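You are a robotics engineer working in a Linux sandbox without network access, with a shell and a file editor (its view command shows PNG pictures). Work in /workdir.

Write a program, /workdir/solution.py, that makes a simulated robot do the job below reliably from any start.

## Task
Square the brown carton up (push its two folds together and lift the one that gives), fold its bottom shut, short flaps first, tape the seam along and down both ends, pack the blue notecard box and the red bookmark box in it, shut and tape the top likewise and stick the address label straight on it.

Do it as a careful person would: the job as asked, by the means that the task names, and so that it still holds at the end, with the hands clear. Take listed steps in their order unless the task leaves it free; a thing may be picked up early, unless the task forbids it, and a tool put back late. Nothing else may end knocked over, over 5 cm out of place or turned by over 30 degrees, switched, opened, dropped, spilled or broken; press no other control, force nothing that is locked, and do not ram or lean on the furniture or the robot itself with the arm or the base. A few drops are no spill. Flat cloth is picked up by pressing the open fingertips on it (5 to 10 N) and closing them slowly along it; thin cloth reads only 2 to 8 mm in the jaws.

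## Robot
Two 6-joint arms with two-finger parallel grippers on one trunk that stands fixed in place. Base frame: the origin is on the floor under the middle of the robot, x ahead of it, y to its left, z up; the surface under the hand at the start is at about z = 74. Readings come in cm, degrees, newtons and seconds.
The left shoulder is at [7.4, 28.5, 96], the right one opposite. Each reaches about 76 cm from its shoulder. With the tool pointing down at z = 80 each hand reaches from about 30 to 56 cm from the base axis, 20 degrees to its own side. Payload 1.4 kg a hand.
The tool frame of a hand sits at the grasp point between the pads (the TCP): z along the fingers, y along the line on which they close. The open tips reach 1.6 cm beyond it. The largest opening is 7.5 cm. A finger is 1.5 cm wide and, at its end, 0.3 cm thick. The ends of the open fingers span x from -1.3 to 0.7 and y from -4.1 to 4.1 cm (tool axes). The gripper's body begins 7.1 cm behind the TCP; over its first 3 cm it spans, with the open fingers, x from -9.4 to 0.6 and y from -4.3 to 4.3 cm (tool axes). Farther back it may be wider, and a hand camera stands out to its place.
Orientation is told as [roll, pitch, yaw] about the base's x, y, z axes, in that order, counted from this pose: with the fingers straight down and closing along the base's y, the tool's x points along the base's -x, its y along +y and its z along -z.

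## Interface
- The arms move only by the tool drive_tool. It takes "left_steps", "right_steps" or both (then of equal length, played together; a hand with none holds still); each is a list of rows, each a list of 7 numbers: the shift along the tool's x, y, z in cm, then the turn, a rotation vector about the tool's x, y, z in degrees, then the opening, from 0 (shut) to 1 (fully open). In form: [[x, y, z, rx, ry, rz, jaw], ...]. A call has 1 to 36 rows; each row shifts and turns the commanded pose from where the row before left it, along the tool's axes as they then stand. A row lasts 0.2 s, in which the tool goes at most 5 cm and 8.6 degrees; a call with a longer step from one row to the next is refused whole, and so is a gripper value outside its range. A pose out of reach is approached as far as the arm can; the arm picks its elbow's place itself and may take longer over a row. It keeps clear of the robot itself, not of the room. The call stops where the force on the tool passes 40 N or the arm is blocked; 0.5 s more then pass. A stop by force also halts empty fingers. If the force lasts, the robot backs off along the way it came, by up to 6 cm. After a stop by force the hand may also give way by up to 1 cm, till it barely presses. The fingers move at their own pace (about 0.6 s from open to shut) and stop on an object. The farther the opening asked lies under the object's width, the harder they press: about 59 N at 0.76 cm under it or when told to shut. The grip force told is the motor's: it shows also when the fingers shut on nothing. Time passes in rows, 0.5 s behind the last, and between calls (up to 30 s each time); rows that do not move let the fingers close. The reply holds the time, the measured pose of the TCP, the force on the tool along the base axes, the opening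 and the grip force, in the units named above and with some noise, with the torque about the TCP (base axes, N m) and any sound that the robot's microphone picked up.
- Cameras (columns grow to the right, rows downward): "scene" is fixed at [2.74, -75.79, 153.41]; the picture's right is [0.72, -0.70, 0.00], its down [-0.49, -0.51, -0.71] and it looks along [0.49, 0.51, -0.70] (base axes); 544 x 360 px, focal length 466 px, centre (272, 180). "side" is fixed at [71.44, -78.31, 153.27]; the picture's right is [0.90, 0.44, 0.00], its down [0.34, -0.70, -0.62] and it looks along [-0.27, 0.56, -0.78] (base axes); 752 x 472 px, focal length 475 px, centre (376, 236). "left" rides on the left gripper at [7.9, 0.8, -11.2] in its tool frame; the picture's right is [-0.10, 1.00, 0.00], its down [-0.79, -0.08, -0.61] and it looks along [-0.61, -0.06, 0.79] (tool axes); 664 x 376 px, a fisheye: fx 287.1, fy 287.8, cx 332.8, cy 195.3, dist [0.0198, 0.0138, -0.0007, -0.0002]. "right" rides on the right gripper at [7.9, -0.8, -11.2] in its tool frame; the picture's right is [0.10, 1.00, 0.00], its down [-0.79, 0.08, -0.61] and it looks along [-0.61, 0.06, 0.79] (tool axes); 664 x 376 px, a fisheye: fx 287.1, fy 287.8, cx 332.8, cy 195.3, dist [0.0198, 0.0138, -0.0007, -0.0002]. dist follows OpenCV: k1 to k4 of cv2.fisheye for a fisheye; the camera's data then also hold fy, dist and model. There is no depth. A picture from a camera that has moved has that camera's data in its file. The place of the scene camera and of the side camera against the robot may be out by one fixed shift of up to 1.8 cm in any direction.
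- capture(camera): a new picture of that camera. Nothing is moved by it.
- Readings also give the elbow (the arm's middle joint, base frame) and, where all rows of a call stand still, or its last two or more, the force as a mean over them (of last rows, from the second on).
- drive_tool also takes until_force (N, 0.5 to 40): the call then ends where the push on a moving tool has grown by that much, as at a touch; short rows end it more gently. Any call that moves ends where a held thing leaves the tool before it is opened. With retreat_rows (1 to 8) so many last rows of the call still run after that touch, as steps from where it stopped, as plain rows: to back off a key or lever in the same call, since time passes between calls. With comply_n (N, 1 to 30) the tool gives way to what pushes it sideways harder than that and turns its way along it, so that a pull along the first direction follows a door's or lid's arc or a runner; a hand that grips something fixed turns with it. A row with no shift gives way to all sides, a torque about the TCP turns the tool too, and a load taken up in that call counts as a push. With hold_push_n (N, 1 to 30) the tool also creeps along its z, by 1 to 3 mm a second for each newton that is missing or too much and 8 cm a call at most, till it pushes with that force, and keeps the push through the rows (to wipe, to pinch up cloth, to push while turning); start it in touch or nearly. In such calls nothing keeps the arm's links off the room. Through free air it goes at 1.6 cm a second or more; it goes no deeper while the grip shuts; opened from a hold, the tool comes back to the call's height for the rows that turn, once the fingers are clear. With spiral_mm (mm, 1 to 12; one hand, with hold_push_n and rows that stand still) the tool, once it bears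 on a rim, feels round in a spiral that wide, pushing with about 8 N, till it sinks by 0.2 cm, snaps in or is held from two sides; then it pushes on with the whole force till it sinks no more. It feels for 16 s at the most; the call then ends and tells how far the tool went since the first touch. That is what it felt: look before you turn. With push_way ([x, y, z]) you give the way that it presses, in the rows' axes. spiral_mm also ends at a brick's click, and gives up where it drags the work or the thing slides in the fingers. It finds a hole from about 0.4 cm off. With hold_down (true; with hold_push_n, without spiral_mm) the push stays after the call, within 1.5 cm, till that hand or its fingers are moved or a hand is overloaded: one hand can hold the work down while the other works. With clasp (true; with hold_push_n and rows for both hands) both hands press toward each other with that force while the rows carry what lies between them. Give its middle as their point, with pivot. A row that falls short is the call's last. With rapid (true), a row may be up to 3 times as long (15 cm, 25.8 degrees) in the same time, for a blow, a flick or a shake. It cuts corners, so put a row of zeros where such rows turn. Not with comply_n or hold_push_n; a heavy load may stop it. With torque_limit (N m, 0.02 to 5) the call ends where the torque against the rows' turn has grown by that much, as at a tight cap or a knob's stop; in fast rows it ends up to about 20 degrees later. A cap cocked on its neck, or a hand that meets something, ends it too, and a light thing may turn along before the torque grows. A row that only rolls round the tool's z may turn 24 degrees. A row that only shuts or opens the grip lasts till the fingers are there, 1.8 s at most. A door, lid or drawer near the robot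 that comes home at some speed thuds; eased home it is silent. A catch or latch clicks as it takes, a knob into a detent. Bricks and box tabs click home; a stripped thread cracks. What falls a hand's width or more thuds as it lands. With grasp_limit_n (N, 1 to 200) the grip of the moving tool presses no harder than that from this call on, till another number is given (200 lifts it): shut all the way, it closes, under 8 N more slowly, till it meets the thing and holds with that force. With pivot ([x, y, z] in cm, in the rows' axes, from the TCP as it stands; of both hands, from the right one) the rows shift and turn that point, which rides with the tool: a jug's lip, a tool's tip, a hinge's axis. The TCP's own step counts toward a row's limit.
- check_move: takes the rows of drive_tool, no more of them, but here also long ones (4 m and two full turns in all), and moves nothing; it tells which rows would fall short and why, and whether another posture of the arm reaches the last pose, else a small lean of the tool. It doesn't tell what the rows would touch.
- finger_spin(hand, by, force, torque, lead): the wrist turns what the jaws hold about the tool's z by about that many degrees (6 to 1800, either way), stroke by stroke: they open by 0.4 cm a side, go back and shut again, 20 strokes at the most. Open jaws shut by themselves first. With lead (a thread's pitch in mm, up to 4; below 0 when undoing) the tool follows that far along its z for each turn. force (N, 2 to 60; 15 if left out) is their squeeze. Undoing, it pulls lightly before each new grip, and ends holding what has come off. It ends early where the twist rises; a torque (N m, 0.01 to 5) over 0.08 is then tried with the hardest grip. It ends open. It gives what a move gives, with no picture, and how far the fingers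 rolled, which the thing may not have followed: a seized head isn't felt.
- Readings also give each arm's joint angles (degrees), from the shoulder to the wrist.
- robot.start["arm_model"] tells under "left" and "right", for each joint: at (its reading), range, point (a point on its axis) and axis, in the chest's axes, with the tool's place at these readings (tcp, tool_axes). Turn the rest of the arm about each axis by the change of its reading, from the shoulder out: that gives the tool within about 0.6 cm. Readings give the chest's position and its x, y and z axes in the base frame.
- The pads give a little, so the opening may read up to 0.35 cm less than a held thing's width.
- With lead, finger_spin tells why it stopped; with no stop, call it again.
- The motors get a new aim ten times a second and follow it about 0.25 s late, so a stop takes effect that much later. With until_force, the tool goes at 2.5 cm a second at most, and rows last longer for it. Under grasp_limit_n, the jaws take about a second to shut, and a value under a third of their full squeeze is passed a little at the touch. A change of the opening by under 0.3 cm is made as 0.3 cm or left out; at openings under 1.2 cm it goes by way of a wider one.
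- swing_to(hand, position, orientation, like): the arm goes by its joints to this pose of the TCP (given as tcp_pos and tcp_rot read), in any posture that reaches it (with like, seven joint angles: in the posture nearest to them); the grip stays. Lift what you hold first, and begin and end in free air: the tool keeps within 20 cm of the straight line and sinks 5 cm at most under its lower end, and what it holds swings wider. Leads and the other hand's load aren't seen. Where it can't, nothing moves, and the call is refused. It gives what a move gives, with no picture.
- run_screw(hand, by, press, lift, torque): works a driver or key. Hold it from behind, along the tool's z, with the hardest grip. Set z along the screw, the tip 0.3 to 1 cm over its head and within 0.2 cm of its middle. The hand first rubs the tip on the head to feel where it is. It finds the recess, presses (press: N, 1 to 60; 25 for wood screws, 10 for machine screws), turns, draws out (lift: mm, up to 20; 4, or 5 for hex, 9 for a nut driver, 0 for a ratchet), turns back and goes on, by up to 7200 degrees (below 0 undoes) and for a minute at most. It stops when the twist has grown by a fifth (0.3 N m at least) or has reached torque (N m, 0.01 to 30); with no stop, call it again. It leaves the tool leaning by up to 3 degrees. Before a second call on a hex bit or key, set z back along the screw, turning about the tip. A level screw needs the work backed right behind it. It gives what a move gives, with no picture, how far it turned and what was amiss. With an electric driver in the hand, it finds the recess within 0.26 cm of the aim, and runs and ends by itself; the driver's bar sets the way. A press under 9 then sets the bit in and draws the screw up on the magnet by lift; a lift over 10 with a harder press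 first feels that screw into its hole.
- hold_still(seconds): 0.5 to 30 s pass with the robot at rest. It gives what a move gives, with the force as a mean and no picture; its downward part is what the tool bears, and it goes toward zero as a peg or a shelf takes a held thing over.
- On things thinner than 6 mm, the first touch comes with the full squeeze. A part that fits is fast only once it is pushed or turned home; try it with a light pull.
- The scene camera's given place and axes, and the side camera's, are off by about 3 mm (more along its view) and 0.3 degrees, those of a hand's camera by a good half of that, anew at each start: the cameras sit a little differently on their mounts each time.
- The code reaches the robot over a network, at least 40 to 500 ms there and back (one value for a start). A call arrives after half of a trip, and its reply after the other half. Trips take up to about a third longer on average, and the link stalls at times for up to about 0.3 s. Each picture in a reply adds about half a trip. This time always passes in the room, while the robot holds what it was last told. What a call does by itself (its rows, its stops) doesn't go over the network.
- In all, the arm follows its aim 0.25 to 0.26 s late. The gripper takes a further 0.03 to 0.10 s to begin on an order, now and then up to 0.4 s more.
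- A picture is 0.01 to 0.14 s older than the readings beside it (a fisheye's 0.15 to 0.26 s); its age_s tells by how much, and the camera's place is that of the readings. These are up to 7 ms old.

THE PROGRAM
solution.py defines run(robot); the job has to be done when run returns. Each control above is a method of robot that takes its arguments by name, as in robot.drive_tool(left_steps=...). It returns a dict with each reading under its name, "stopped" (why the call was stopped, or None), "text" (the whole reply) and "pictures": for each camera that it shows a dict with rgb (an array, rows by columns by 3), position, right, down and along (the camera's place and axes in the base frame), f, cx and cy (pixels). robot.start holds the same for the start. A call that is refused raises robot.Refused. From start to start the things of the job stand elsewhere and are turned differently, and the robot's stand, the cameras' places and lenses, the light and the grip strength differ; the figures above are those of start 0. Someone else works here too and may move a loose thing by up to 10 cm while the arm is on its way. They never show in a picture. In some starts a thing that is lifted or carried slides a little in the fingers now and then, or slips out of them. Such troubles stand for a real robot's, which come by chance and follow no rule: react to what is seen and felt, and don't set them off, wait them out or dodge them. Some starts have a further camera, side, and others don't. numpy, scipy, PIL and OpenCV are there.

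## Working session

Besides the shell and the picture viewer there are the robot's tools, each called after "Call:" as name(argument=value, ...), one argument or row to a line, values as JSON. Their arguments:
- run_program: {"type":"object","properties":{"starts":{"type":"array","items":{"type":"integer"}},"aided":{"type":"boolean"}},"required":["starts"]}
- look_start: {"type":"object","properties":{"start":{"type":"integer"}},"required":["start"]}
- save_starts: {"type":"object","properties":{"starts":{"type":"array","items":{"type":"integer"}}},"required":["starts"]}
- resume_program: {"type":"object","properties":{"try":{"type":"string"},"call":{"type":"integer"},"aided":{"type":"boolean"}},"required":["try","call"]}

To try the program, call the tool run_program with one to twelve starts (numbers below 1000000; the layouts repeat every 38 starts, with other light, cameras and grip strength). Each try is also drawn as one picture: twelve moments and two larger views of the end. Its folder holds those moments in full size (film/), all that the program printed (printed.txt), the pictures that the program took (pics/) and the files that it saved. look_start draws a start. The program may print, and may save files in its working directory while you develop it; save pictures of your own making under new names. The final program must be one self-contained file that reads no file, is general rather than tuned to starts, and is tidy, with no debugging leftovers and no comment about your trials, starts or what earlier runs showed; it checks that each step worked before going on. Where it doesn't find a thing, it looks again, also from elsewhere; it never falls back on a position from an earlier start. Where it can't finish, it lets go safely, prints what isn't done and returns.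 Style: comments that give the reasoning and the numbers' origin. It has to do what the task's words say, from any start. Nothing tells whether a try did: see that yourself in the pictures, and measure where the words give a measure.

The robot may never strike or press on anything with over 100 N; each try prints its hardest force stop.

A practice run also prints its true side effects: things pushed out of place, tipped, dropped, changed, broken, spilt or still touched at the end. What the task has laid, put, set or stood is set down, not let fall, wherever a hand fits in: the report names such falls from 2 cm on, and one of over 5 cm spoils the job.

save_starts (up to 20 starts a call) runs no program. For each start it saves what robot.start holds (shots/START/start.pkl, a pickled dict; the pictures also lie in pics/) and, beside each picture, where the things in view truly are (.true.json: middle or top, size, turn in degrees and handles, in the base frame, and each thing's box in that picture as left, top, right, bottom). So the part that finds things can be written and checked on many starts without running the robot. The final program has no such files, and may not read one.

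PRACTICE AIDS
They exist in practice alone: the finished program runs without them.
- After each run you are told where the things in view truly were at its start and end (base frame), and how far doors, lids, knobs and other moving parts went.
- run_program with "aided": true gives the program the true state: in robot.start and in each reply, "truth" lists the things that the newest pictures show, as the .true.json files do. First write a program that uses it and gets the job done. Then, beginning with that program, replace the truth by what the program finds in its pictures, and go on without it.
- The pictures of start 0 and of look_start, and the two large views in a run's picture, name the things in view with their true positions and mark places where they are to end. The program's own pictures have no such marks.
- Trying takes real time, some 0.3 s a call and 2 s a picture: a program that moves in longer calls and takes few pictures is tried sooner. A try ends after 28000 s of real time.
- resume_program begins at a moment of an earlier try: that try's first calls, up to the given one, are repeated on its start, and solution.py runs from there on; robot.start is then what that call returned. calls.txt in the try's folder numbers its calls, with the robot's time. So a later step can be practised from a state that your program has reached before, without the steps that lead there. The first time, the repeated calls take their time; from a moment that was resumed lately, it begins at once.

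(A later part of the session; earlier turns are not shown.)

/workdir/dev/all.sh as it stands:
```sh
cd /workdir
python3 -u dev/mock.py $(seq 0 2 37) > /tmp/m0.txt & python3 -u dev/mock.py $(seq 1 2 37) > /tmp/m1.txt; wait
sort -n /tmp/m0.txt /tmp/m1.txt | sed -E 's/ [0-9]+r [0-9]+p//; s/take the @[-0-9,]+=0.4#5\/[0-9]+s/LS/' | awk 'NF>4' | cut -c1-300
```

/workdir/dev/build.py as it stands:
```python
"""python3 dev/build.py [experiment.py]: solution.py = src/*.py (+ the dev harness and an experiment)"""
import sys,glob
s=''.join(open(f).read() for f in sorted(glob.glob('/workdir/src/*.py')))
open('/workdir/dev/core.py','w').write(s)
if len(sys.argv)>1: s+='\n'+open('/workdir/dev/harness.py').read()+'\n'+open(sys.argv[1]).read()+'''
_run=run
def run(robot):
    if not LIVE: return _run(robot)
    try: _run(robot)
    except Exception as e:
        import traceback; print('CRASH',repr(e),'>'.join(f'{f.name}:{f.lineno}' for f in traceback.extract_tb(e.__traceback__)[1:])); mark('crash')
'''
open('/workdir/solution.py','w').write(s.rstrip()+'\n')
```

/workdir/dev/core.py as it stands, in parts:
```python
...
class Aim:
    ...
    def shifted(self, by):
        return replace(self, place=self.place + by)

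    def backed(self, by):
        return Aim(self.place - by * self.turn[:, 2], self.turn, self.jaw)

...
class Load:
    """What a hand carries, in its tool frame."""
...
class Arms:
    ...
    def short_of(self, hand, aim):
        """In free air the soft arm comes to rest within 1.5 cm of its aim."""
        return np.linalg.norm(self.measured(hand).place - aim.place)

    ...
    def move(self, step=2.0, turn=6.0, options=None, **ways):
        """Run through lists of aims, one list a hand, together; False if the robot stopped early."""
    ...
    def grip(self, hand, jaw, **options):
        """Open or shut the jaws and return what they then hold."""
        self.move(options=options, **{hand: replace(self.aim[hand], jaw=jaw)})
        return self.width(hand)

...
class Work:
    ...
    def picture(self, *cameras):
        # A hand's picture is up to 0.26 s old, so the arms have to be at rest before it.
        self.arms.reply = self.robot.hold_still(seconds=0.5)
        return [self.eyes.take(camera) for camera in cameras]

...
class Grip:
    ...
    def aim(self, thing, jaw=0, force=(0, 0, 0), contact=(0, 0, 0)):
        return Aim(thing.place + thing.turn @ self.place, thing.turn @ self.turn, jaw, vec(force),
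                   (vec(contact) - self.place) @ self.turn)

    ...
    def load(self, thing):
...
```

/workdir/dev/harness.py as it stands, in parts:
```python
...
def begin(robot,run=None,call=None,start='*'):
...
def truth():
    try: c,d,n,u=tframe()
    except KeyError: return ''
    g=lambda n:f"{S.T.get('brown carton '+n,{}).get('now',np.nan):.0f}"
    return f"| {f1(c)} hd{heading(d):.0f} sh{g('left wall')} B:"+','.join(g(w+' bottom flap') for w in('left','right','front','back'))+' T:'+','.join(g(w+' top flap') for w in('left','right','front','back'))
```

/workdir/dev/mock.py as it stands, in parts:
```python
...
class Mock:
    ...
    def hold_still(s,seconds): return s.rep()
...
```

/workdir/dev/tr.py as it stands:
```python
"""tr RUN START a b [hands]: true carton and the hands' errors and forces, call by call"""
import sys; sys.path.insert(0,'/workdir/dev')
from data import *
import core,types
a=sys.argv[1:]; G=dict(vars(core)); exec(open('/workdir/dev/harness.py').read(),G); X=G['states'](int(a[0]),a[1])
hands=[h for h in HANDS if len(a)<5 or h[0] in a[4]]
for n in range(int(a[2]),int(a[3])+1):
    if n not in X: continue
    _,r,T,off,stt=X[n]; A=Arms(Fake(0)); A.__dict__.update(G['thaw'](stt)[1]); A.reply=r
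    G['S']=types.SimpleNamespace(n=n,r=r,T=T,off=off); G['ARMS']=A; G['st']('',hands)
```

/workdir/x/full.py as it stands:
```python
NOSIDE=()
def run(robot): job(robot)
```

```bash
cd /workdir && ./lq 115; python3 dev/tr.py 115 184 142 147 l; cat > x/e.py <<'E'
NOSIDE=()
def run(robot):
    w=begin(robot,113,145,184); arms=w.arms; a=arms.aim['left']
    print('short',arms.short_of('left',a),truth())
    arms.move(left=[a.shifted(12*Z),a]); print('short',arms.short_of('left',a),truth())
    arms.move(step=1,left=a.shifted(-2.6*Z)); arms.load['left']=Load(); arms.grip('left',0.5); arms.move(left=replace(a.shifted(-2.6*Z),jaw=0.5).backed(6)); robot.hold_still(seconds=2); w.picture('scene'); print(truth())
E
python3 dev/build.py x/e.py
```

```text
--- 115_start184
Trying again: the blue notecard box has been moved
> label [0 2.9 5.0] turn1.6
#142  c[37.7 -12.4 81.5] hd99 dz0.00 th0 sh79 B:0,-0,0,0 T:0,-0,0,0 L e[0.2 -0.2 0.2] F[-1.4 1.3 0.7] w3.8
#143  c[37.3 -12.4 81.6] hd97 dz-0.06 th1 sh60 B:0,-0,0,-30 T:-0,-0,1,0 L e[0.6 -1.4 2.6] F[-4.0 4.0 -1.0] w0.3
#144  c[45.6 -16.0 88.0] hd133 dz-0.03 th85 sh73 B:0,-0,0,-12 T:-0,-0,1,0 L e[0.2 -0.1 0.3] F[-0.3 0.1 1.0] w0.2
#145  c[45.7 -16.3 86.8] hd133 dz-0.05 th89 sh72 B:0,-0,0,-9 T:-0,-0,2,0 L e[0.5 -0.2 1.3] F[0.5 -1.0 -0.5] w0.2
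#146  c[46.0 -16.6 86.1] hd131 dz0.00 th90 sh72 B:0,-0,0,-9 T:-0,-0,1,0 L e[0.3 -0.0 0.6] F[0.1 -0.5 -0.7] w3.7
#147  c[46.0 -16.6 86.1] hd131 dz0.00 th90 sh72 B:0,-0,0,-9 T:-0,-0,1,0 L e[0.4 -0.2 -0.0] F[-1.2 1.0 0.9] w3.7
```

Call:
resume_program(
  try="113_start184",
  call=145,
  aided=true,
)

```text
start 184: the program ran to its end; ended at 308 s after 7 calls; force stops 0; side effects: none; picture: runs/116_start184/film.png
truly, at the start (base frame, cm): brown carton middle [45.9, -22.7, 74.2], turned -74.0 degrees; blue notecard box middle [42.7, 4.0, 75.6], turned -77.0 degrees; brown carton inside top [41.9, -23.9, 81.6], turned -74.0 degrees; red bookmark box middle [47.7, 20.8, 75.3], turned -60.0 degrees; address label middle [53.1, -1.1, 81.5], turned -94.0 degrees; brown carton left bottom flap middle [37.2, -21.8, 74.8], turned to 0.0 degrees (shut 90.0, open 0.0); brown carton front bottom flap middle [37.7, -25.0, 74.2], turned to 0.0 degrees (shut 90.0, open 0.0); brown carton left wall middle [45.1, -19.6, 74.8], turned to 2.0 degrees (shut 90.0, open 0.0); brown carton back bottom flap middle [41.6, -39.0, 75.1], turned to 0.0 degrees (shut 90.0, open 0.0); brown carton right bottom flap middle [42.9, -42.0, 74.4], turned to -0.0 degrees (shut 90.0, open 0.0); brown carton back wall middle [49.8, -36.7, 75.1], turned to 178.0 degrees (shut 90.0, open 0.0); brown carton left top flap middle [52.9, -17.4, 74.8], turned to 0.0 degrees (shut 90.0, open 0.0); brown carton front top flap middle [54.1, -20.5, 74.2], turned to 0.0 degrees (shut 90.0, open 0.0); brown carton right wall middle [50.7, -39.9, 74.4], turned to 2.0 degrees (shut 90.0, open 0.0); brown carton back top flap middle [58.0, -34.4, 75.1], turned to 0.0 degrees (shut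 90.0, open 0.0); teal stream sample card middle [55.1, 63.2, 75.7], turned -89.0 degrees
truly, at the end (base frame, cm): brown carton middle [38.9, -18.9, 86.1], turned -46.0 degrees; blue notecard box middle [42.5, 30.6, 75.6], turned -77.0 degrees; brown carton inside top [44.3, -13.8, 90.4], turned -46.0 degrees; red bookmark box middle [47.7, 20.8, 75.3], turned -60.0 degrees; address label middle [53.1, -1.1, 81.5], turned -94.0 degrees; brown carton left bottom flap middle [38.5, -8.1, 94.3], turned to 0.0 degrees (shut 90.0, open 0.0); brown carton back bottom flap middle [53.0, -12.5, 94.6], turned to -9.3 degrees (shut 90.0, open 0.0); brown carton left wall middle [38.5, -8.1, 86.1], turned to 69.4 degrees (shut 90.0, open 0.0); brown carton front bottom flap middle [39.0, -18.9, 94.7], turned to 0.0 degrees (shut 90.0, open 0.0); brown carton back wall middle [52.6, -13.0, 86.1], turned to 110.6 degrees (shut 90.0, open 0.0); brown carton right bottom flap middle [53.1, -23.7, 94.3], turned to -0.0 degrees (shut 90.0, open 0.0); brown carton left top flap middle [38.5, -8.1, 78.0], turned to 0.1 degrees (shut 90.0, open 0.0); brown carton back top flap middle [52.6, -12.9, 77.6], turned to -1.2 degrees (shut 90.0, open 0.0); brown carton right wall middle [53.1, -23.7, 86.1], turned to 69.4 degrees (shut 90.0, open 0.0); label feeder middle [56.6, -1.3, 77.7], turned -94.0 degrees; brown carton front top flap middle [39.0, -18.8, 77.6], turned to 1.4 degrees (shut 90.0, open 0.0)
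truly, parts that move: brown carton left bottom flap turns from 90 (shut) to 0 (open) degrees: 0 at the start, 0 to 0 on the way, 0 at the end; brown carton front bottom flap turns from 90 (shut) to 0 (open) degrees: 0 at the start, 0 to 0 on the way, 0 at the end; brown carton left wall turns from 90 (shut) to 0 (open) degrees: 2 at the start, 2 to 78.8 on the way, 69.4 at the end; brown carton back bottom flap turns from 90 (shut) to 0 (open) degrees: 0 at the start, -30.3 to 0 on the way, -9.3 at the end; brown carton right bottom flap turns from 90 (shut) to 0 (open) degrees: -0 at the start, -0 to -0 on the way, -0 at the end; brown carton back wall turns from 90 (shut) to 0 (open) degrees: 178 at the start, 101.2 to 178 on the way, 110.6 at the end; brown carton left top flap turns from 90 (shut) to 0 (open) degrees: 0 at the start, -0.4 to 0.1 on the way, 0.1 at the end; brown carton front top flap turns from 90 (shut) to 0 (open) degrees: 0 at the start, 0 to 1.4 on the way, 1.4 at the end
```

```bash
cd /workdir && cat runs/116_start184/log.txt; cp -r src /tmp/src_ctx26_a; python3 dev/build.py x/full.py; (bash dev/all.sh > /tmp/all.txt 2>&1; cat /tmp/all.txt)
```

```text
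short 5.218816285660534 | [46.8 -16.4 91.8] hd132 sh70 B:0,-0,0,-24 T:0,-0,1,-3
short 0.5300243181197334 | [45.3 -15.2 87.8] hd133 sh70 B:0,-0,0,-13 T:0,-0,1,-1
| [45.6 -15.6 86.1] hd133 sh69 B:0,-0,0,-9 T:0,-0,1,-1
0 ok 400c 28s close the@42,-16,124=1.5#8/5s
3 ok 373c 30s close the@43,-22,127=2.0#8/13s
10 ok 381c 21s > #17 carry blue by travel -0.1 lb47-label@0:-0.1 lb47-red boo@6:1.4
12 ok 378c 56s close the@47,-16,130=1.3#8/12s tape the @46,-14,130=1.6#3/15s close the@47,-8,135=2.1#8/13s
16 ok 381c 28s close the@43,-22,127=2.0#8/11s
18 ok 378c 19s > #17 carry blue by travel 0.2 lb46-label f@9:0.2 lb46-label@7:0.7
21 ok 381c 50s close the@47,-16,130=1.3#8/11s tape the @46,-14,130=1.6#3/14s close the@47,-8,135=2.1#8/12s
22 ok 373c 14s > #27 carry blue by travel -0.7 lb47-label@8:-0.7 lb47-label f@10:0.8
24 ok 393c 50s close the@47,-16,130=1.3#8/11s tape the @46,-14,130=1.6#3/13s close the@47,-15,130=2.0#8/13s
25 ok 389c 50s close the@47,-16,130=1.3#8/10s tape the @46,-14,130=1.6#3/12s close the@47,-20,124=1.5#8/12s > #27 carry blue by travel -0.2 lb44-label@5:-0.2 lb44-label f@7:-0.1
27 ok 384c 28s close the@44,-21,130=1.9#8/10s
28 ok 381c 24s > #17 carry blue by travel -0.1 lb47-label@5:-0.1 lb47-label f@7:0.6
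29 ok 400c 28s drag the =0.9/0s square th=0.8/0s raise the@38,-22,97=0.6#2/1s
31 ok 390c 55s close the@47,-16,130=1.3#8/11s tape the @46,-14,130=1.6#3/14s close the@47,-8,135=2.1#8/13s
32 ok 374c 23s bring_fla@39,-18,100=1.4#4/1s bring_fla@39,-18,100=1.4#4/1s close the@45,-18,127=1.3#8/4s pack the @38,-4,91=1.4#0/0s close the@45,-20,127=1.3#8/5s
35 ok 377c 19s > #17 carry blue by travel -0.2 lb47-label@6:-0.2 lb46-red boo@7:1.4
```

```bash
cd /workdir; python3 dev/build.py && wc -l solution.py && python3 -m pyflakes solution.py 2>/dev/null | head; python3 -c "import ast;ast.parse(open('solution.py').read())"; cp solution.py /tmp/solution_run117.py; rm -rf /tmp/src_run117; cp -r src /tmp/src_run117; df -h /workdir | tail -1
```

```text
2941 solution.py
/dev/vda        252G   18G   64G  23% /
```

Call:
run_program(
  starts=[153,154,155,156,157,158,159,160,161,162,163,164],
  aided=false,
)

```text
start 153: the program ran to its end; ended at 1304 s after 608 calls; force stops 0; side effects: none; picture: runs/117_start153/film.png
truly, at the start (base frame, cm): brown carton middle [40.4, -1.1, 74.2], turned -124.0 degrees; blue notecard box middle [37.5, 29.6, 75.6], turned -178.0 degrees; brown carton inside top [36.9, 1.2, 81.6], turned -124.0 degrees; red bookmark box middle [24.0, 18.7, 75.3], turned -161.0 degrees; address label middle [47.8, 21.2, 81.5], turned -59.0 degrees; brown carton back bottom flap middle [25.2, -8.3, 75.1], turned to 0.0 degrees (shut 90.0, open 0.0); brown carton back wall middle [32.3, -13.1, 75.1], turned to 178.0 degrees (shut 90.0, open 0.0); brown carton front bottom flap middle [33.4, 3.7, 74.2], turned to 0.0 degrees (shut 90.0, open 0.0); brown carton right wall middle [30.4, -15.8, 74.4], turned to 2.0 degrees (shut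 90.0, open 0.0); brown carton left bottom flap middle [35.6, 6.1, 74.8], turned to 0.0 degrees (shut 90.0, open 0.0); label feeder middle [50.8, 23.0, 77.7], turned -59.0 degrees; brown carton left wall middle [42.3, 1.6, 74.8], turned to 2.0 degrees (shut 90.0, open 0.0); brown carton back top flap middle [39.3, -17.9, 75.1], turned to 0.0 degrees (shut 90.0, open 0.0); brown carton right top flap middle [37.1, -20.4, 74.4], turned to -0.0 degrees (shut 90.0, open 0.0); brown carton front top flap middle [47.5, -5.9, 74.2], turned to 0.0 degrees (shut 90.0, open 0.0); brown carton left top flap middle [49.0, -3.0, 74.8], turned to 0.0 degrees (shut 90.0, open 0.0)
truly, at the end (base frame, cm): brown carton middle [49.8, -12.8, 79.0], turned -48.0 degrees; address label middle [42.1, -20.5, 84.0], turned -137.0 degrees; red tape gun middle [39.6, -42.5, 76.9], turned 9.0 degrees; brown carton back wall middle [39.0, -23.0, 79.0], turned to 91.1 degrees (shut 90.0, open 0.0); brown carton back top flap middle [41.7, -20.5, 83.8], turned to 90.2 degrees (shut 90.0, open 0.0); brown carton left top flap middle [39.7, -12.7, 83.4], turned to 89.9 degrees (shut 90.0, open 0.0); brown carton right top flap middle [49.0, -23.1, 83.4], turned to 89.9 degrees (shut 90.0, open 0.0); brown carton left wall middle [37.2, -10.0, 79.0], turned to 88.9 degrees (shut 90.0, open 0.0); brown carton front top flap middle [47.0, -15.3, 83.8], turned to 90.2 degrees (shut 90.0, open 0.0); brown carton right wall middle [51.6, -25.8, 79.0], turned to 88.9 degrees (shut 90.0, open 0.0)
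truly, parts that move: brown carton back bottom flap turns from 90 (shut) to 0 (open) degrees: 0 at the start, -24.8 to 90.3 on the way, 90 at the end; brown carton back wall turns from 90 (shut) to 0 (open) degrees: 178 at the start, 79.2 to 178 on the way, 91.1 at the end; brown carton front bottom flap turns from 90 (shut) to 0 (open) degrees: 0 at the start, -1.5 to 90.3 on the way, 90 at the end; brown carton right wall turns from 90 (shut) to 0 (open) degrees: 2 at the start, 2 to 100.8 on the way, 88.9 at the end; brown carton left bottom flap turns from 90 (shut) to 0 (open) degrees: 0 at the start, -28.8 to 136.7 on the way, 89.7 at the end; brown carton left wall turns from 90 (shut) to 0 (open) degrees: 2 at the start, 2 to 100.8 on the way, 88.9 at the end; brown carton back top flap turns from 90 (shut) to 0 (open) degrees: 0 at the start, -0.7 to 90.3 on the way, 90.2 at the end; brown carton right top flap turns from 90 (shut) to 0 (open) degrees: -0 at the start, -0.1 to 140.2 on the way, 89.9 at the end

start 154: the program ran to its end; ended at 1242 s after 608 calls; force stops 0; side effects: none; picture: runs/117_start154/film.png
truly, at the start (base frame, cm): brown carton middle [41.3, -8.2, 74.2], turned -99.0 degrees; blue notecard box middle [36.7, 18.8, 75.6], turned -68.0 degrees; brown carton inside top [37.1, -7.6, 81.6], turned -99.0 degrees; red bookmark box middle [45.1, 33.6, 75.3], turned -93.0 degrees; address label middle [57.6, 18.1, 81.5], turned -97.0 degrees; brown carton left bottom flap middle [33.8, -3.8, 74.8], turned to 0.0 degrees (shut 90.0, open 0.0); brown carton front bottom flap middle [32.9, -6.9, 74.2], turned to 0.0 degrees (shut 90.0, open 0.0); brown carton left wall middle [41.8, -5.0, 74.8], turned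 to 2.0 degrees (shut 90.0, open 0.0); brown carton back bottom flap middle [30.7, -21.3, 75.1], turned to 0.0 degrees (shut 90.0, open 0.0); brown carton back wall middle [39.1, -22.5, 75.1], turned to 178.0 degrees (shut 90.0, open 0.0); brown carton right bottom flap middle [30.6, -24.5, 74.4], turned to -0.0 degrees (shut 90.0, open 0.0); brown carton left top flap middle [49.8, -6.2, 74.8], turned to 0.0 degrees (shut 90.0, open 0.0); brown carton front top flap middle [49.7, -9.5, 74.2], turned to 0.0 degrees (shut 90.0, open 0.0); brown carton right wall middle [38.6, -25.8, 74.4], turned to 2.0 degrees (shut 90.0, open 0.0); brown carton back top flap middle [47.5, -23.8, 75.1], turned to 0.0 degrees (shut 90.0, open 0.0); label feeder middle [61.1, 17.6, 77.7], turned -97.0 degrees
truly, at the end (base frame, cm): brown carton middle [48.0, -12.9, 79.0], turned -50.0 degrees; address label middle [39.4, -20.4, 84.0], turned -141.0 degrees; brown carton back wall middle [37.0, -22.9, 79.0], turned to 91.6 degrees (shut 90.0, open 0.0); brown carton back top flap middle [39.8, -20.5, 83.8], turned to 90.3 degrees (shut 90.0, open 0.0); red tape gun middle [44.4, -42.9, 76.9], turned 9.0 degrees; brown carton right top flap middle [47.0, -23.3, 83.4], turned to 90.0 degrees (shut 90.0, open 0.0); brown carton back bottom flap middle [39.8, -20.5, 74.2], turned to 90.0 degrees (shut 90.0, open 0.0); brown carton left top flap middle [38.0, -12.5, 83.4], turned to 90.0 degrees (shut 90.0, open 0.0); brown carton right wall middle [49.4, -26.0, 79.0], turned to 88.4 degrees (shut 90.0, open 0.0); brown carton left wall middle [35.5, -9.8, 79.0], turned to 88.4 degrees (shut 90.0, open 0.0); brown carton front top flap middle [45.2, -15.3, 83.8], turned to 90.3 degrees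 (shut 90.0, open 0.0)
truly, parts that move: brown carton left bottom flap turns from 90 (shut) to 0 (open) degrees: 0 at the start, -18.3 to 143.6 on the way, 89.7 at the end; brown carton front bottom flap turns from 90 (shut) to 0 (open) degrees: 0 at the start, -0.9 to 90.3 on the way, 90 at the end; brown carton left wall turns from 90 (shut) to 0 (open) degrees: 2 at the start, 2 to 100.9 on the way, 88.4 at the end; brown carton back bottom flap turns from 90 (shut) to 0 (open) degrees: 0 at the start, -12.2 to 90.3 on the way, 90 at the end; brown carton back wall turns from 90 (shut) to 0 (open) degrees: 178 at the start, 79.1 to 178 on the way, 91.6 at the end; brown carton right bottom flap turns from 90 (shut) to 0 (open) degrees: -0 at the start, -0.4 to 145 on the way, 89.7 at the end; brown carton left top flap turns from 90 (shut) to 0 (open) degrees: 0 at the start, -17.9 to 140.9 on the way, 90 at the end; brown carton front top flap turns from 90 (shut) to 0 (open) degrees: 0 at the start, -15.3 to 90.3 on the way, 90.3 at the end

start 155: the program ran to its end; ended at 1258 s after 642 calls; force stops 0; side effects: none; picture: runs/117_start155/film.png
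truly, at the start (base frame, cm): brown carton middle [33.5, -18.4, 74.2], turned -72.0 degrees; blue notecard box middle [39.8, 6.4, 75.6], turned 78.0 degrees; brown carton inside top [29.5, -19.7, 81.6], turned -72.0 degrees; red bookmark box middle [31.7, 23.0, 75.3], turned -78.0 degrees; address label middle [55.0, 1.7, 81.5], turned -60.0 degrees; brown carton left wall middle [32.4, -15.3, 74.8], turned to 2.0 degrees (shut 90.0, open 0.0); brown carton left bottom flap middle [24.7, -17.8, 74.8], turned to 0.0 degrees (shut 90.0, open 0.0); brown carton left top flap middle [40.1, -12.7, 74.8], turned to 0.0 degrees (shut 90.0, open 0.0); brown carton front bottom flap middle [25.4, -21.1, 74.2], turned to 0.0 degrees (shut 90.0, open 0.0); brown carton front top flap middle [41.6, -15.7, 74.2], turned to 0.0 degrees (shut 90.0, open 0.0); brown carton back wall middle [38.1, -32.1, 75.1], turned to 178.0 degrees (shut 90.0, open 0.0); brown carton back bottom flap middle [30.0, -34.8, 75.1], turned to 0.0 degrees (shut 90.0, open 0.0); brown carton back top flap middle [46.1, -29.4, 75.1], turned to 0.0 degrees (shut 90.0, open 0.0); brown carton right wall middle [39.1, -35.2, 74.4], turned to 2.0 degrees (shut 90.0, open 0.0); brown carton right bottom flap middle [31.4, -37.8, 74.4], turned to -0.0 degrees (shut 90.0, open 0.0); brown carton right top flap middle [46.8, -32.6, 74.4], turned to -0.0 degrees (shut 90.0, open 0.0)
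truly, at the end (base frame, cm): brown carton middle [48.5, -15.3, 79.0], turned -48.0 degrees; address label middle [40.4, -22.9, 84.0], turned -137.0 degrees; brown carton back wall middle [37.7, -25.4, 79.0], turned to 91.5 degrees (shut 90.0, open 0.0); brown carton back top flap middle [40.4, -23.0, 83.8], turned to 90.3 degrees (shut 90.0, open 0.0); brown carton left top flap middle [38.5, -15.1, 83.4], turned to 90.0 degrees (shut 90.0, open 0.0); brown carton right top flap middle [47.7, -25.6, 83.4], turned to 90.0 degrees (shut 90.0, open 0.0); brown carton left wall middle [36.0, -12.4, 79.0], turned to 88.5 degrees (shut 90.0, open 0.0); red tape gun middle [44.4, -52.5, 76.9], turned 9.0 degrees; brown carton front top flap middle [45.8, -17.7, 83.8], turned to 90.3 degrees (shut 90.0, open 0.0); brown carton right wall middle [50.2, -28.4, 79.0], turned to 88.5 degrees (shut 90.0, open 0.0)
truly, parts that move: brown carton left wall turns from 90 (shut) to 0 (open) degrees: 2 at the start, 2 to 101.4 on the way, 88.5 at the end; brown carton left bottom flap turns from 90 (shut) to 0 (open) degrees: 0 at the start, -28.2 to 145.1 on the way, 89.7 at the end; brown carton left top flap turns from 90 (shut) to 0 (open) degrees: 0 at the start, -28.4 to 141.2 on the way, 90 at the end; brown carton front bottom flap turns from 90 (shut) to 0 (open) degrees: 0 at the start, -0.6 to 90.3 on the way, 90 at the end; brown carton front top flap turns from 90 (shut) to 0 (open) degrees: 0 at the start, -15.5 to 90.3 on the way, 90.3 at the end; brown carton back wall turns from 90 (shut) to 0 (open) degrees: 178 at the start, 78.6 to 178 on the way, 91.5 at the end; brown carton back bottom flap turns from 90 (shut) to 0 (open) degrees: 0 at the start, -26.3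 to 90.3 on the way, 90 at the end; brown carton back top flap turns from 90 (shut) to 0 (open) degrees: 0 at the start, -1.4 to 90.3 on the way, 90.3 at the end

start 156: the program ran to its end; ended at 984 s after 449 calls; force stops 0; side effects: none; picture: runs/117_start156/film.png
truly, at the start (base frame, cm): blue notecard box middle [42.9, 15.6, 75.6], turned -149.0 degrees; brown carton inside top [43.8, -5.2, 81.6], turned -112.0 degrees; red bookmark box middle [44.7, 31.0, 75.3], turned 113.0 degrees; address label middle [54.5, 13.6, 81.5], turned -62.0 degrees; brown carton back bottom flap middle [34.4, -17.0, 75.1], turned to 0.0 degrees (shut 90.0, open 0.0); brown carton right bottom flap middle [33.6, -20.2, 74.4], turned to -0.0 degrees (shut 90.0, open 0.0); brown carton front bottom flap middle [39.8, -3.6, 74.2], turned to 0.0 degrees (shut 90.0, open 0.0); brown carton back wall middle [42.3, -20.2, 75.1], turned to 178.0 degrees (shut 90.0, open 0.0); brown carton left bottom flap middle [41.4, -0.7, 74.8], turned to 0.0 degrees (shut 90.0, open 0.0); brown carton right wall middle [41.1, -23.2, 74.4], turned to 2.0 degrees (shut 90.0, open 0.0); brown carton left wall middle [49.0, -3.7, 74.8], turned to 2.0 degrees (shut 90.0, open 0.0); label feeder middle [57.6, 15.2, 77.7], turned -62.0 degrees; brown carton back top flap middle [50.2, -23.4, 75.1], turned to 0.0 degrees (shut 90.0, open 0.0); brown carton right top flap middle [48.6, -26.2, 74.4], turned to -0.0 degrees (shut 90.0, open 0.0); brown carton front top flap middle [55.6, -9.9, 74.2], turned to 0.0 degrees (shut 90.0, open 0.0); brown carton left top flap middle [56.5, -6.8, 74.8], turned to 0.0 degrees (shut 90.0, open 0.0)
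truly, at the end (base frame, cm): brown carton middle [30.5, -19.9, 86.1], turned -55.0 degrees; blue notecard box middle [35.6, 18.9, 75.6], turned -149.0 degrees; brown carton inside top [36.5, -15.7, 90.4], turned -55.0 degrees; red bookmark box middle [44.7, 31.0, 75.3], turned 113.0 degrees; address label middle [54.5, 13.6, 81.5], turned -62.0 degrees; brown carton front bottom flap middle [32.9, -18.2, 93.2], turned to 52.8 degrees (shut 90.0, open 0.0); brown carton front top flap middle [30.5, -19.9, 77.6], turned to 1.0 degrees (shut 90.0, open 0.0); brown carton right bottom flap middle [40.7, -21.4, 90.7], turned to 87.9 degrees (shut 90.0, open 0.0); brown carton right wall middle [42.8, -24.5, 86.1], turned to 88.8 degrees (shut 90.0, open 0.0); brown carton left bottom flap middle [32.5, -10.1, 90.7], turned to 87.9 degrees (shut 90.0, open 0.0); brown carton right top flap middle [42.7, -24.4, 78.0], turned to 1.2 degrees (shut 90.0, open 0.0); brown carton back bottom flap middle [40.3, -13.3, 93.2], turned to 53.0 degrees (shut 90.0, open 0.0); brown carton left wall middle [30.4, -7.0, 86.1], turned to 88.8 degrees (shut 90.0, open 0.0); brown carton left top flap middle [30.4, -7.0, 78.0], turned to 0.0 degrees (shut 90.0, open 0.0); brown carton back wall middle [42.8, -11.6, 86.1], turned to 91.2 degrees (shut 90.0, open 0.0)
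truly, parts that move: brown carton back bottom flap turns from 90 (shut) to 0 (open) degrees: 0 at the start, -25.2 to 90.3 on the way, 53 at the end; brown carton right bottom flap turns from 90 (shut) to 0 (open) degrees: -0 at the start, -1 to 144.8 on the way, 87.9 at the end; brown carton front bottom flap turns from 90 (shut) to 0 (open) degrees: 0 at the start, -0.4 to 90.3 on the way, 52.8 at the end; brown carton back wall turns from 90 (shut) to 0 (open) degrees: 178 at the start, 79.1 to 178 on the way, 91.2 at the end; brown carton left bottom flap turns from 90 (shut) to 0 (open) degrees: 0 at the start, -17.9 to 144 on the way, 87.9 at the end; brown carton right wall turns from 90 (shut) to 0 (open) degrees: 2 at the start, 2 to 100.9 on the way, 88.8 at the end; brown carton left wall turns from 90 (shut) to 0 (open) degrees: 2 at the start, 2 to 100.9 on the way, 88.8 at the end; brown carton back top flap turns from 90 (shut) to 0 (open) degrees: 0 at the start, -0.4 to 2 on the way, 1.4 at the end
Trying again: stopped in row 11 (right hand): the held thing left the tool; the commanded pose is now the measured one
Trying again: stopped in row 6 (right hand): the held thing left the tool; the commanded pose is now the measured one
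Trying again: there is no room to move the tape gun
Trying again: there is no room to move the tape gun
Trying again: there is no room to move the tape gun
Trying again: there is no room to move the tape gun
Stopped: there is no room to move the tape gun. Not done: taping the bottom, tipping the carton over, standing it upright, packing the blue notecard box, packing the red bookmark box, folding the top's short flaps, folding the top's long flaps, taping the top, sticking the label on, pressing the label down, putting the tape gun back, checking the label.

start 157: the program ran to its end; ended at 1306 s after 627 calls; force stops 0; side effects: none; picture: runs/117_start157/film.png
truly, at the start (base frame, cm): brown carton middle [44.4, -9.5, 74.2], turned -79.0 degrees; blue notecard box middle [39.5, 9.6, 75.6], turned -91.0 degrees; brown carton inside top [40.3, -10.3, 81.6], turned -79.0 degrees; red bookmark box middle [42.5, 21.4, 75.3], turned -135.0 degrees; address label middle [55.1, 14.3, 81.5], turned -114.0 degrees; brown carton left bottom flap middle [35.8, -7.9, 74.8], turned to 0.0 degrees (shut 90.0, open 0.0); brown carton front bottom flap middle [36.1, -11.2, 74.2], turned to 0.0 degrees (shut 90.0, open 0.0); brown carton left wall middle [43.8, -6.3, 74.8], turned to 2.0 degrees (shut 90.0, open 0.0); brown carton back bottom flap middle [38.9, -25.4, 75.1], turned to 0.0 degrees (shut 90.0, open 0.0); brown carton back wall middle [47.2, -23.7, 75.1], turned to 178.0 degrees (shut 90.0, open 0.0); brown carton left top flap middle [51.7, -4.8, 74.8], turned to 0.0 degrees (shut 90.0, open 0.0); brown carton front top flap middle [52.8, -7.9, 74.2], turned to 0.0 degrees (shut 90.0, open 0.0); brown carton back top flap middle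 [55.5, -22.1, 75.1], turned to 0.0 degrees (shut 90.0, open 0.0); label feeder middle [58.3, 12.8, 77.7], turned -114.0 degrees
truly, at the end (base frame, cm): brown carton middle [49.5, -12.5, 79.0], turned -49.0 degrees; address label middle [41.0, -19.9, 84.0], turned -140.0 degrees; brown carton back wall middle [38.5, -22.4, 79.0], turned to 91.1 degrees (shut 90.0, open 0.0); brown carton back top flap middle [41.3, -20.0, 83.8], turned to 90.2 degrees (shut 90.0, open 0.0); brown carton left top flap middle [39.5, -12.2, 83.4], turned to 89.9 degrees (shut 90.0, open 0.0); brown carton back bottom flap middle [41.3, -20.0, 74.2], turned to 90.0 degrees (shut 90.0, open 0.0); brown carton right top flap middle [48.5, -22.8, 83.4], turned to 89.9 degrees (shut 90.0, open 0.0); red tape gun middle [49.3, -47.6, 76.9], turned 10.0 degrees; brown carton left wall middle [37.0, -9.4, 79.0], turned to 88.9 degrees (shut 90.0, open 0.0); brown carton right wall middle [51.0, -25.6, 79.0], turned to 88.9 degrees (shut 90.0, open 0.0); brown carton front top flap middle [46.7, -14.9, 83.8], turned to 90.2 degrees (shut 90.0, open 0.0)
truly, parts that move: brown carton left bottom flap turns from 90 (shut) to 0 (open) degrees: 0 at the start, -28.4 to 143.6 on the way, 89.7 at the end; brown carton front bottom flap turns from 90 (shut) to 0 (open) degrees: 0 at the start, -0.9 to 90.3 on the way, 90 at the end; brown carton left wall turns from 90 (shut) to 0 (open) degrees: 2 at the start, 2 to 101.7 on the way, 88.9 at the end; brown carton back bottom flap turns from 90 (shut) to 0 (open) degrees: 0 at the start, -26.7 to 90.3 on the way, 90 at the end; brown carton back wall turns from 90 (shut) to 0 (open) degrees: 178 at the start, 78.3 to 178 on the way, 91.1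 at the end; brown carton left top flap turns from 90 (shut) to 0 (open) degrees: 0 at the start, -18.3 to 140.4 on the way, 89.9 at the end; brown carton front top flap turns from 90 (shut) to 0 (open) degrees: 0 at the start, -15.1 to 90.3 on the way, 90.2 at the end; brown carton back top flap turns from 90 (shut) to 0 (open) degrees: 0 at the start, 0 to 90.3 on the way, 90.2 at the end

start 158: the program ran to its end; ended at 1521 s after 669 calls; force stops 0; side effects: none; picture: runs/117_start158/film.png
truly, at the start (base frame, cm): brown carton middle [48.1, -11.2, 74.2], turned -89.0 degrees; blue notecard box middle [36.7, 5.5, 75.6], turned 6.0 degrees; brown carton inside top [43.9, -11.3, 81.6], turned -89.0 degrees; red bookmark box middle [50.5, 25.3, 75.3], turned -172.0 degrees; address label middle [62.1, 9.9, 81.5], turned -101.0 degrees; brown carton front bottom flap middle [39.6, -11.4, 74.2], turned to 0.0 degrees (shut 90.0, open 0.0); brown carton back bottom flap middle [39.9, -25.9, 75.1], turned to 0.0 degrees (shut 90.0, open 0.0); brown carton left bottom flap middle [39.9, -8.2, 74.8], turned to 0.0 degrees (shut 90.0, open 0.0); brown carton right bottom flap middle [40.4, -29.2, 74.4], turned to -0.0 degrees (shut 90.0, open 0.0); brown carton back wall middle [48.4, -25.7, 75.1], turned to 178.0 degrees (shut 90.0, open 0.0); brown carton left wall middle [48.0, -8.0, 74.8], turned to 2.0 degrees (shut 90.0, open 0.0); brown carton right wall middle [48.5, -29.0, 74.4], turned to 2.0 degrees (shut 90.0, open 0.0); brown carton front top flap middle [56.6, -11.0, 74.2], turned to 0.0 degrees (shut 90.0, open 0.0); brown carton back top flap middle [56.9, -25.5, 75.1], turned to 0.0 degrees (shut 90.0, open 0.0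); brown carton left top flap middle [56.1, -7.8, 74.8], turned to 0.0 degrees (shut 90.0, open 0.0); red tape gun middle [49.5, -47.6, 76.9], turned 10.0 degrees
truly, at the end (base frame, cm): brown carton middle [50.3, -12.5, 79.0], turned -51.0 degrees; address label middle [41.3, -19.3, 84.0], turned -142.0 degrees; brown carton back wall middle [39.0, -22.1, 79.0], turned to 91.4 degrees (shut 90.0, open 0.0); brown carton back top flap middle [41.8, -19.8, 83.8], turned to 90.3 degrees (shut 90.0, open 0.0); brown carton left top flap middle [40.3, -11.8, 83.4], turned to 90.0 degrees (shut 90.0, open 0.0); brown carton back bottom flap middle [41.8, -19.8, 74.2], turned to 90.0 degrees (shut 90.0, open 0.0); brown carton right top flap middle [49.0, -22.8, 83.4], turned to 90.0 degrees (shut 90.0, open 0.0); brown carton left wall middle [37.9, -9.0, 79.0], turned to 88.6 degrees (shut 90.0, open 0.0); red tape gun middle [49.9, -48.0, 76.9], turned 10.0 degrees; brown carton right wall middle [51.3, -25.6, 79.0], turned to 88.6 degrees (shut 90.0, open 0.0); brown carton front top flap middle [47.4, -14.8, 83.8], turned to 90.2 degrees (shut 90.0, open 0.0)
truly, parts that move: brown carton front bottom flap turns from 90 (shut) to 0 (open) degrees: 0 at the start, -0.5 to 90.3 on the way, 90 at the end; brown carton back bottom flap turns from 90 (shut) to 0 (open) degrees: 0 at the start, -26 to 90.3 on the way, 90 at the end; brown carton left bottom flap turns from 90 (shut) to 0 (open) degrees: 0 at the start, -29.3 to 143.1 on the way, 89.7 at the end; brown carton right bottom flap turns from 90 (shut) to 0 (open) degrees: -0 at the start, -0.1 to 148 on the way, 89.7 at the end; brown carton back wall turns from 90 (shut) to 0 (open) degrees: 178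 at the start, 78.8 to 178 on the way, 91.4 at the end; brown carton left wall turns from 90 (shut) to 0 (open) degrees: 2 at the start, 2 to 101.2 on the way, 88.6 at the end; brown carton right wall turns from 90 (shut) to 0 (open) degrees: 2 at the start, 2 to 101.2 on the way, 88.6 at the end; brown carton front top flap turns from 90 (shut) to 0 (open) degrees: 0 at the start, -14.7 to 90.3 on the way, 90.2 at the end
Trying again: stopped in row 11 (left hand): the held thing left the tool; the commanded pose is now the measured one

start 159: the program ran to its end; ended at 1369 s after 642 calls; force stops 0; side effects: none; picture: runs/117_start159/film.png
truly, at the start (base frame, cm): brown carton middle [38.8, -18.9, 74.2], turned -97.0 degrees; blue notecard box middle [34.1, 3.3, 75.6], turned 108.0 degrees; brown carton inside top [34.6, -18.4, 81.6], turned -97.0 degrees; red bookmark box middle [28.4, 18.2, 75.3], turned 76.0 degrees; address label middle [49.5, 5.8, 81.5], turned -63.0 degrees; brown carton back bottom flap middle [28.6, -32.2, 75.1], turned to 0.0 degrees (shut 90.0, open 0.0); brown carton front bottom flap middle [30.3, -17.8, 74.2], turned to 0.0 degrees (shut 90.0, open 0.0); brown carton back wall middle [37.0, -33.3, 75.1], turned to 178.0 degrees (shut 90.0, open 0.0); brown carton left bottom flap middle [31.1, -14.7, 74.8], turned to 0.0 degrees (shut 90.0, open 0.0); brown carton right bottom flap middle [28.6, -35.5, 74.4], turned to -0.0 degrees (shut 90.0, open 0.0); brown carton left wall middle [39.2, -15.6, 74.8], turned to 2.0 degrees (shut 90.0, open 0.0); brown carton right wall middle [36.6, -36.5, 74.4], turned to 2.0 degrees (shut 90.0, open 0.0); brown carton back top flap middle [45.5, -34.3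, 75.1], turned to 0.0 degrees (shut 90.0, open 0.0); brown carton front top flap middle [47.2, -19.9, 74.2], turned to 0.0 degrees (shut 90.0, open 0.0); brown carton left top flap middle [47.2, -16.6, 74.8], turned to 0.0 degrees (shut 90.0, open 0.0); red tape gun middle [39.5, -52.6, 76.9], turned 10.0 degrees
truly, at the end (base frame, cm): brown carton middle [50.7, -15.8, 79.0], turned -53.0 degrees; address label middle [42.4, -22.0, 84.0], turned -143.0 degrees; brown carton back wall middle [39.0, -25.0, 79.0], turned to 91.3 degrees (shut 90.0, open 0.0); brown carton back top flap middle [42.0, -22.8, 83.8], turned to 90.2 degrees (shut 90.0, open 0.0); red tape gun middle [39.4, -52.7, 76.9], turned 9.0 degrees; brown carton left top flap middle [40.7, -14.8, 83.4], turned to 89.9 degrees (shut 90.0, open 0.0); brown carton right top flap middle [49.0, -26.0, 83.4], turned to 89.9 degrees (shut 90.0, open 0.0); brown carton left wall middle [38.4, -11.9, 79.0], turned to 88.7 degrees (shut 90.0, open 0.0); brown carton front top flap middle [47.7, -18.0, 83.8], turned to 90.2 degrees (shut 90.0, open 0.0); brown carton right wall middle [51.3, -28.9, 79.0], turned to 88.7 degrees (shut 90.0, open 0.0); teal stream sample card middle [40.1, 68.2, 75.7], turned -89.0 degrees
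truly, parts that move: brown carton back bottom flap turns from 90 (shut) to 0 (open) degrees: 0 at the start, -15.7 to 90.3 on the way, 90 at the end; brown carton front bottom flap turns from 90 (shut) to 0 (open) degrees: 0 at the start, -0.7 to 90.3 on the way, 90 at the end; brown carton back wall turns from 90 (shut) to 0 (open) degrees: 178 at the start, 77.6 to 178 on the way, 91.3 at the end; brown carton left bottom flap turns from 90 (shut) to 0 (open) degrees: 0 at the start, -18.3 to 144 on the way, 89.7 at the end; brown carton right bottom flap turns from 90 (shut) to 0 (open) degrees: -0 at the start, -1 to 146.6 on the way, 89.7 at the end; brown carton left wall turns from 90 (shut) to 0 (open) degrees: 2 at the start, 2 to 102.4 on the way, 88.7 at the end; brown carton right wall turns from 90 (shut) to 0 (open) degrees: 2 at the start, 2 to 102.4 on the way, 88.7 at the end; brown carton back top flap turns from 90 (shut) to 0 (open) degrees: 0 at the start, 0 to 90.3 on the way, 90.2 at the end

start 160: the program ran to its end; ended at 1399 s after 631 calls; force stops 0; side effects: none; picture: runs/117_start160/film.png
truly, at the start (base frame, cm): brown carton middle [41.9, -12.1, 74.2], turned -96.0 degrees; blue notecard box middle [35.6, 11.3, 75.6], turned -56.0 degrees; brown carton inside top [37.7, -11.6, 81.6], turned -96.0 degrees; red bookmark box middle [38.7, 27.1, 75.3], turned -160.0 degrees; address label middle [57.9, 4.0, 81.5], turned -74.0 degrees; brown carton left bottom flap middle [34.2, -7.9, 74.8], turned to 0.0 degrees (shut 90.0, open 0.0); brown carton front bottom flap middle [33.5, -11.1, 74.2], turned to 0.0 degrees (shut 90.0, open 0.0); brown carton left wall middle [42.3, -8.8, 74.8], turned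 to 2.0 degrees (shut 90.0, open 0.0); brown carton back bottom flap middle [31.8, -25.5, 75.1], turned to 0.0 degrees (shut 90.0, open 0.0); brown carton back wall middle [40.3, -26.5, 75.1], turned to 178.0 degrees (shut 90.0, open 0.0); brown carton right bottom flap middle [31.9, -28.8, 74.4], turned to -0.0 degrees (shut 90.0, open 0.0); brown carton left top flap middle [50.4, -9.7, 74.8], turned to 0.0 degrees (shut 90.0, open 0.0); brown carton front top flap middle [50.4, -13.0, 74.2], turned to 0.0 degrees (shut 90.0, open 0.0); brown carton right wall middle [39.9, -29.7, 74.4], turned to 2.0 degrees (shut 90.0, open 0.0); brown carton back top flap middle [48.8, -27.4, 75.1], turned to 0.0 degrees (shut 90.0, open 0.0); brown carton right top flap middle [48.0, -30.6, 74.4], turned to -0.0 degrees (shut 90.0, open 0.0)
truly, at the end (base frame, cm): brown carton middle [48.3, -13.0, 79.0], turned -50.0 degrees; address label middle [39.5, -20.0, 84.0], turned -140.0 degrees; brown carton back wall middle [37.3, -22.9, 79.0], turned to 91.6 degrees (shut 90.0, open 0.0); brown carton back top flap middle [40.1, -20.5, 83.8], turned to 90.3 degrees (shut 90.0, open 0.0); red tape gun middle [44.6, -47.7, 76.9], turned 9.0 degrees; brown carton left top flap middle [38.3, -12.5, 83.4], turned to 90.0 degrees (shut 90.0, open 0.0); brown carton right top flap middle [47.3, -23.3, 83.4], turned to 90.0 degrees (shut 90.0, open 0.0); brown carton back bottom flap middle [40.1, -20.5, 74.2], turned to 90.0 degrees (shut 90.0, open 0.0); brown carton left wall middle [35.9, -9.8, 79.0], turned to 88.4 degrees (shut 90.0, open 0.0); brown carton right wall middle [49.7, -26.1, 79.0], turned to 88.4 degrees (shut 90.0, open 0.0); brown carton front top flap middle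 [45.5, -15.4, 83.8], turned to 90.2 degrees (shut 90.0, open 0.0)
truly, parts that move: brown carton left bottom flap turns from 90 (shut) to 0 (open) degrees: 0 at the start, -18.5 to 141.6 on the way, 89.7 at the end; brown carton front bottom flap turns from 90 (shut) to 0 (open) degrees: 0 at the start, -0.7 to 90.3 on the way, 90 at the end; brown carton left wall turns from 90 (shut) to 0 (open) degrees: 2 at the start, 2 to 102.2 on the way, 88.4 at the end; brown carton back bottom flap turns from 90 (shut) to 0 (open) degrees: 0 at the start, -28.7 to 90.3 on the way, 90 at the end; brown carton back wall turns from 90 (shut) to 0 (open) degrees: 178 at the start, 77.8 to 178 on the way, 91.6 at the end; brown carton right bottom flap turns from 90 (shut) to 0 (open) degrees: -0 at the start, -1.3 to 145.4 on the way, 89.7 at the end; brown carton left top flap turns from 90 (shut) to 0 (open) degrees: 0 at the start, -9.5 to 144.1 on the way, 90 at the end; brown carton front top flap turns from 90 (shut) to 0 (open) degrees: 0 at the start, -15.6 to 90.3 on the way, 90.2 at the end

start 161: the program ran to its end; ended at 1296 s after 648 calls; force stops 0; side effects: none; picture: runs/117_start161/film.png
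truly, at the start (base frame, cm): brown carton middle [46.6, -9.8, 74.2], turned -90.0 degrees; blue notecard box middle [46.1, 7.4, 75.6], turned 20.0 degrees; brown carton inside top [42.4, -9.8, 81.6], turned -90.0 degrees; red bookmark box middle [54.1, 25.9, 75.3], turned -74.0 degrees; address label middle [56.7, 14.0, 81.5], turned -90.0 degrees; brown carton left bottom flap middle [38.5, -6.5, 74.8], turned to 0.0 degrees (shut 90.0, open 0.0); brown carton front bottom flap middle [38.1, -9.8, 74.2], turned to 0.0 degrees (shut 90.0, open 0.0); brown carton back bottom flap middle [38.1, -24.2, 75.1], turned to 0.0 degrees (shut 90.0, open 0.0); brown carton left wall middle [46.6, -6.5, 74.8], turned to 2.0 degrees (shut 90.0, open 0.0); brown carton back wall middle [46.6, -24.2, 75.1], turned to 178.0 degrees (shut 90.0, open 0.0); brown carton left top flap middle [54.7, -6.5, 74.8], turned to 0.0 degrees (shut 90.0, open 0.0); brown carton front top flap middle [55.1, -9.8, 74.2], turned to 0.0 degrees (shut 90.0, open 0.0); brown carton back top flap middle [55.1, -24.2, 75.1], turned to 0.0 degrees (shut 90.0, open 0.0); label feeder middle [60.2, 14.0, 77.7], turned -90.0 degrees
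truly, at the end (base frame, cm): brown carton middle [48.7, -12.5, 79.0], turned -50.0 degrees; address label middle [40.0, -19.6, 84.0], turned -142.0 degrees; brown carton back wall middle [37.6, -22.3, 79.0], turned to 91.4 degrees (shut 90.0, open 0.0); brown carton back top flap middle [40.4, -19.9, 83.8], turned to 90.3 degrees (shut 90.0, open 0.0); brown carton left top flap middle [38.7, -12.0, 83.4], turned to 90.0 degrees (shut 90.0, open 0.0); brown carton right top flap middle [47.6, -22.8, 83.4], turned to 90.0 degrees (shut 90.0, open 0.0); brown carton back bottom flap middle [40.4, -19.9, 74.2], turned to 90.0 degrees (shut 90.0, open 0.0); brown carton left wall middle [36.3, -9.2, 79.0], turned to 88.6 degrees (shut 90.0, open 0.0); brown carton right wall middle [50.0, -25.6, 79.0], turned to 88.6 degrees (shut 90.0, open 0.0); brown carton front top flap middle [45.9, -14.8, 83.8], turned to 90.3 degrees (shut 90.0, open 0.0); red tape gun middle [49.4, -47.6, 76.9], turned 9.0 degrees
truly, parts that move: brown carton left bottom flap turns from 90 (shut) to 0 (open) degrees: 0 at the start, -18.1 to 141.1 on the way, 89.7 at the end; brown carton front bottom flap turns from 90 (shut) to 0 (open) degrees: 0 at the start, -0.4 to 90.3 on the way, 90 at the end; brown carton back bottom flap turns from 90 (shut) to 0 (open) degrees: 0 at the start, -25.7 to 90.3 on the way, 90 at the end; brown carton left wall turns from 90 (shut) to 0 (open) degrees: 2 at the start, 2 to 101 on the way, 88.6 at the end; brown carton back wall turns from 90 (shut) to 0 (open) degrees: 178 at the start, 79 to 178 on the way, 91.4 at the end; brown carton left top flap turns from 90 (shut) to 0 (open) degrees: 0 at the start, -18 to 140.1 on the way, 90 at the end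; brown carton front top flap turns from 90 (shut) to 0 (open) degrees: 0 at the start, -13.5 to 90.3 on the way, 90.3 at the end; brown carton back top flap turns from 90 (shut) to 0 (open) degrees: 0 at the start, -0.9 to 90.4 on the way, 90.3 at the end

start 162: the program ran to its end; ended at 1274 s after 628 calls; force stops 0; side effects: none; picture: runs/117_start162/film.png
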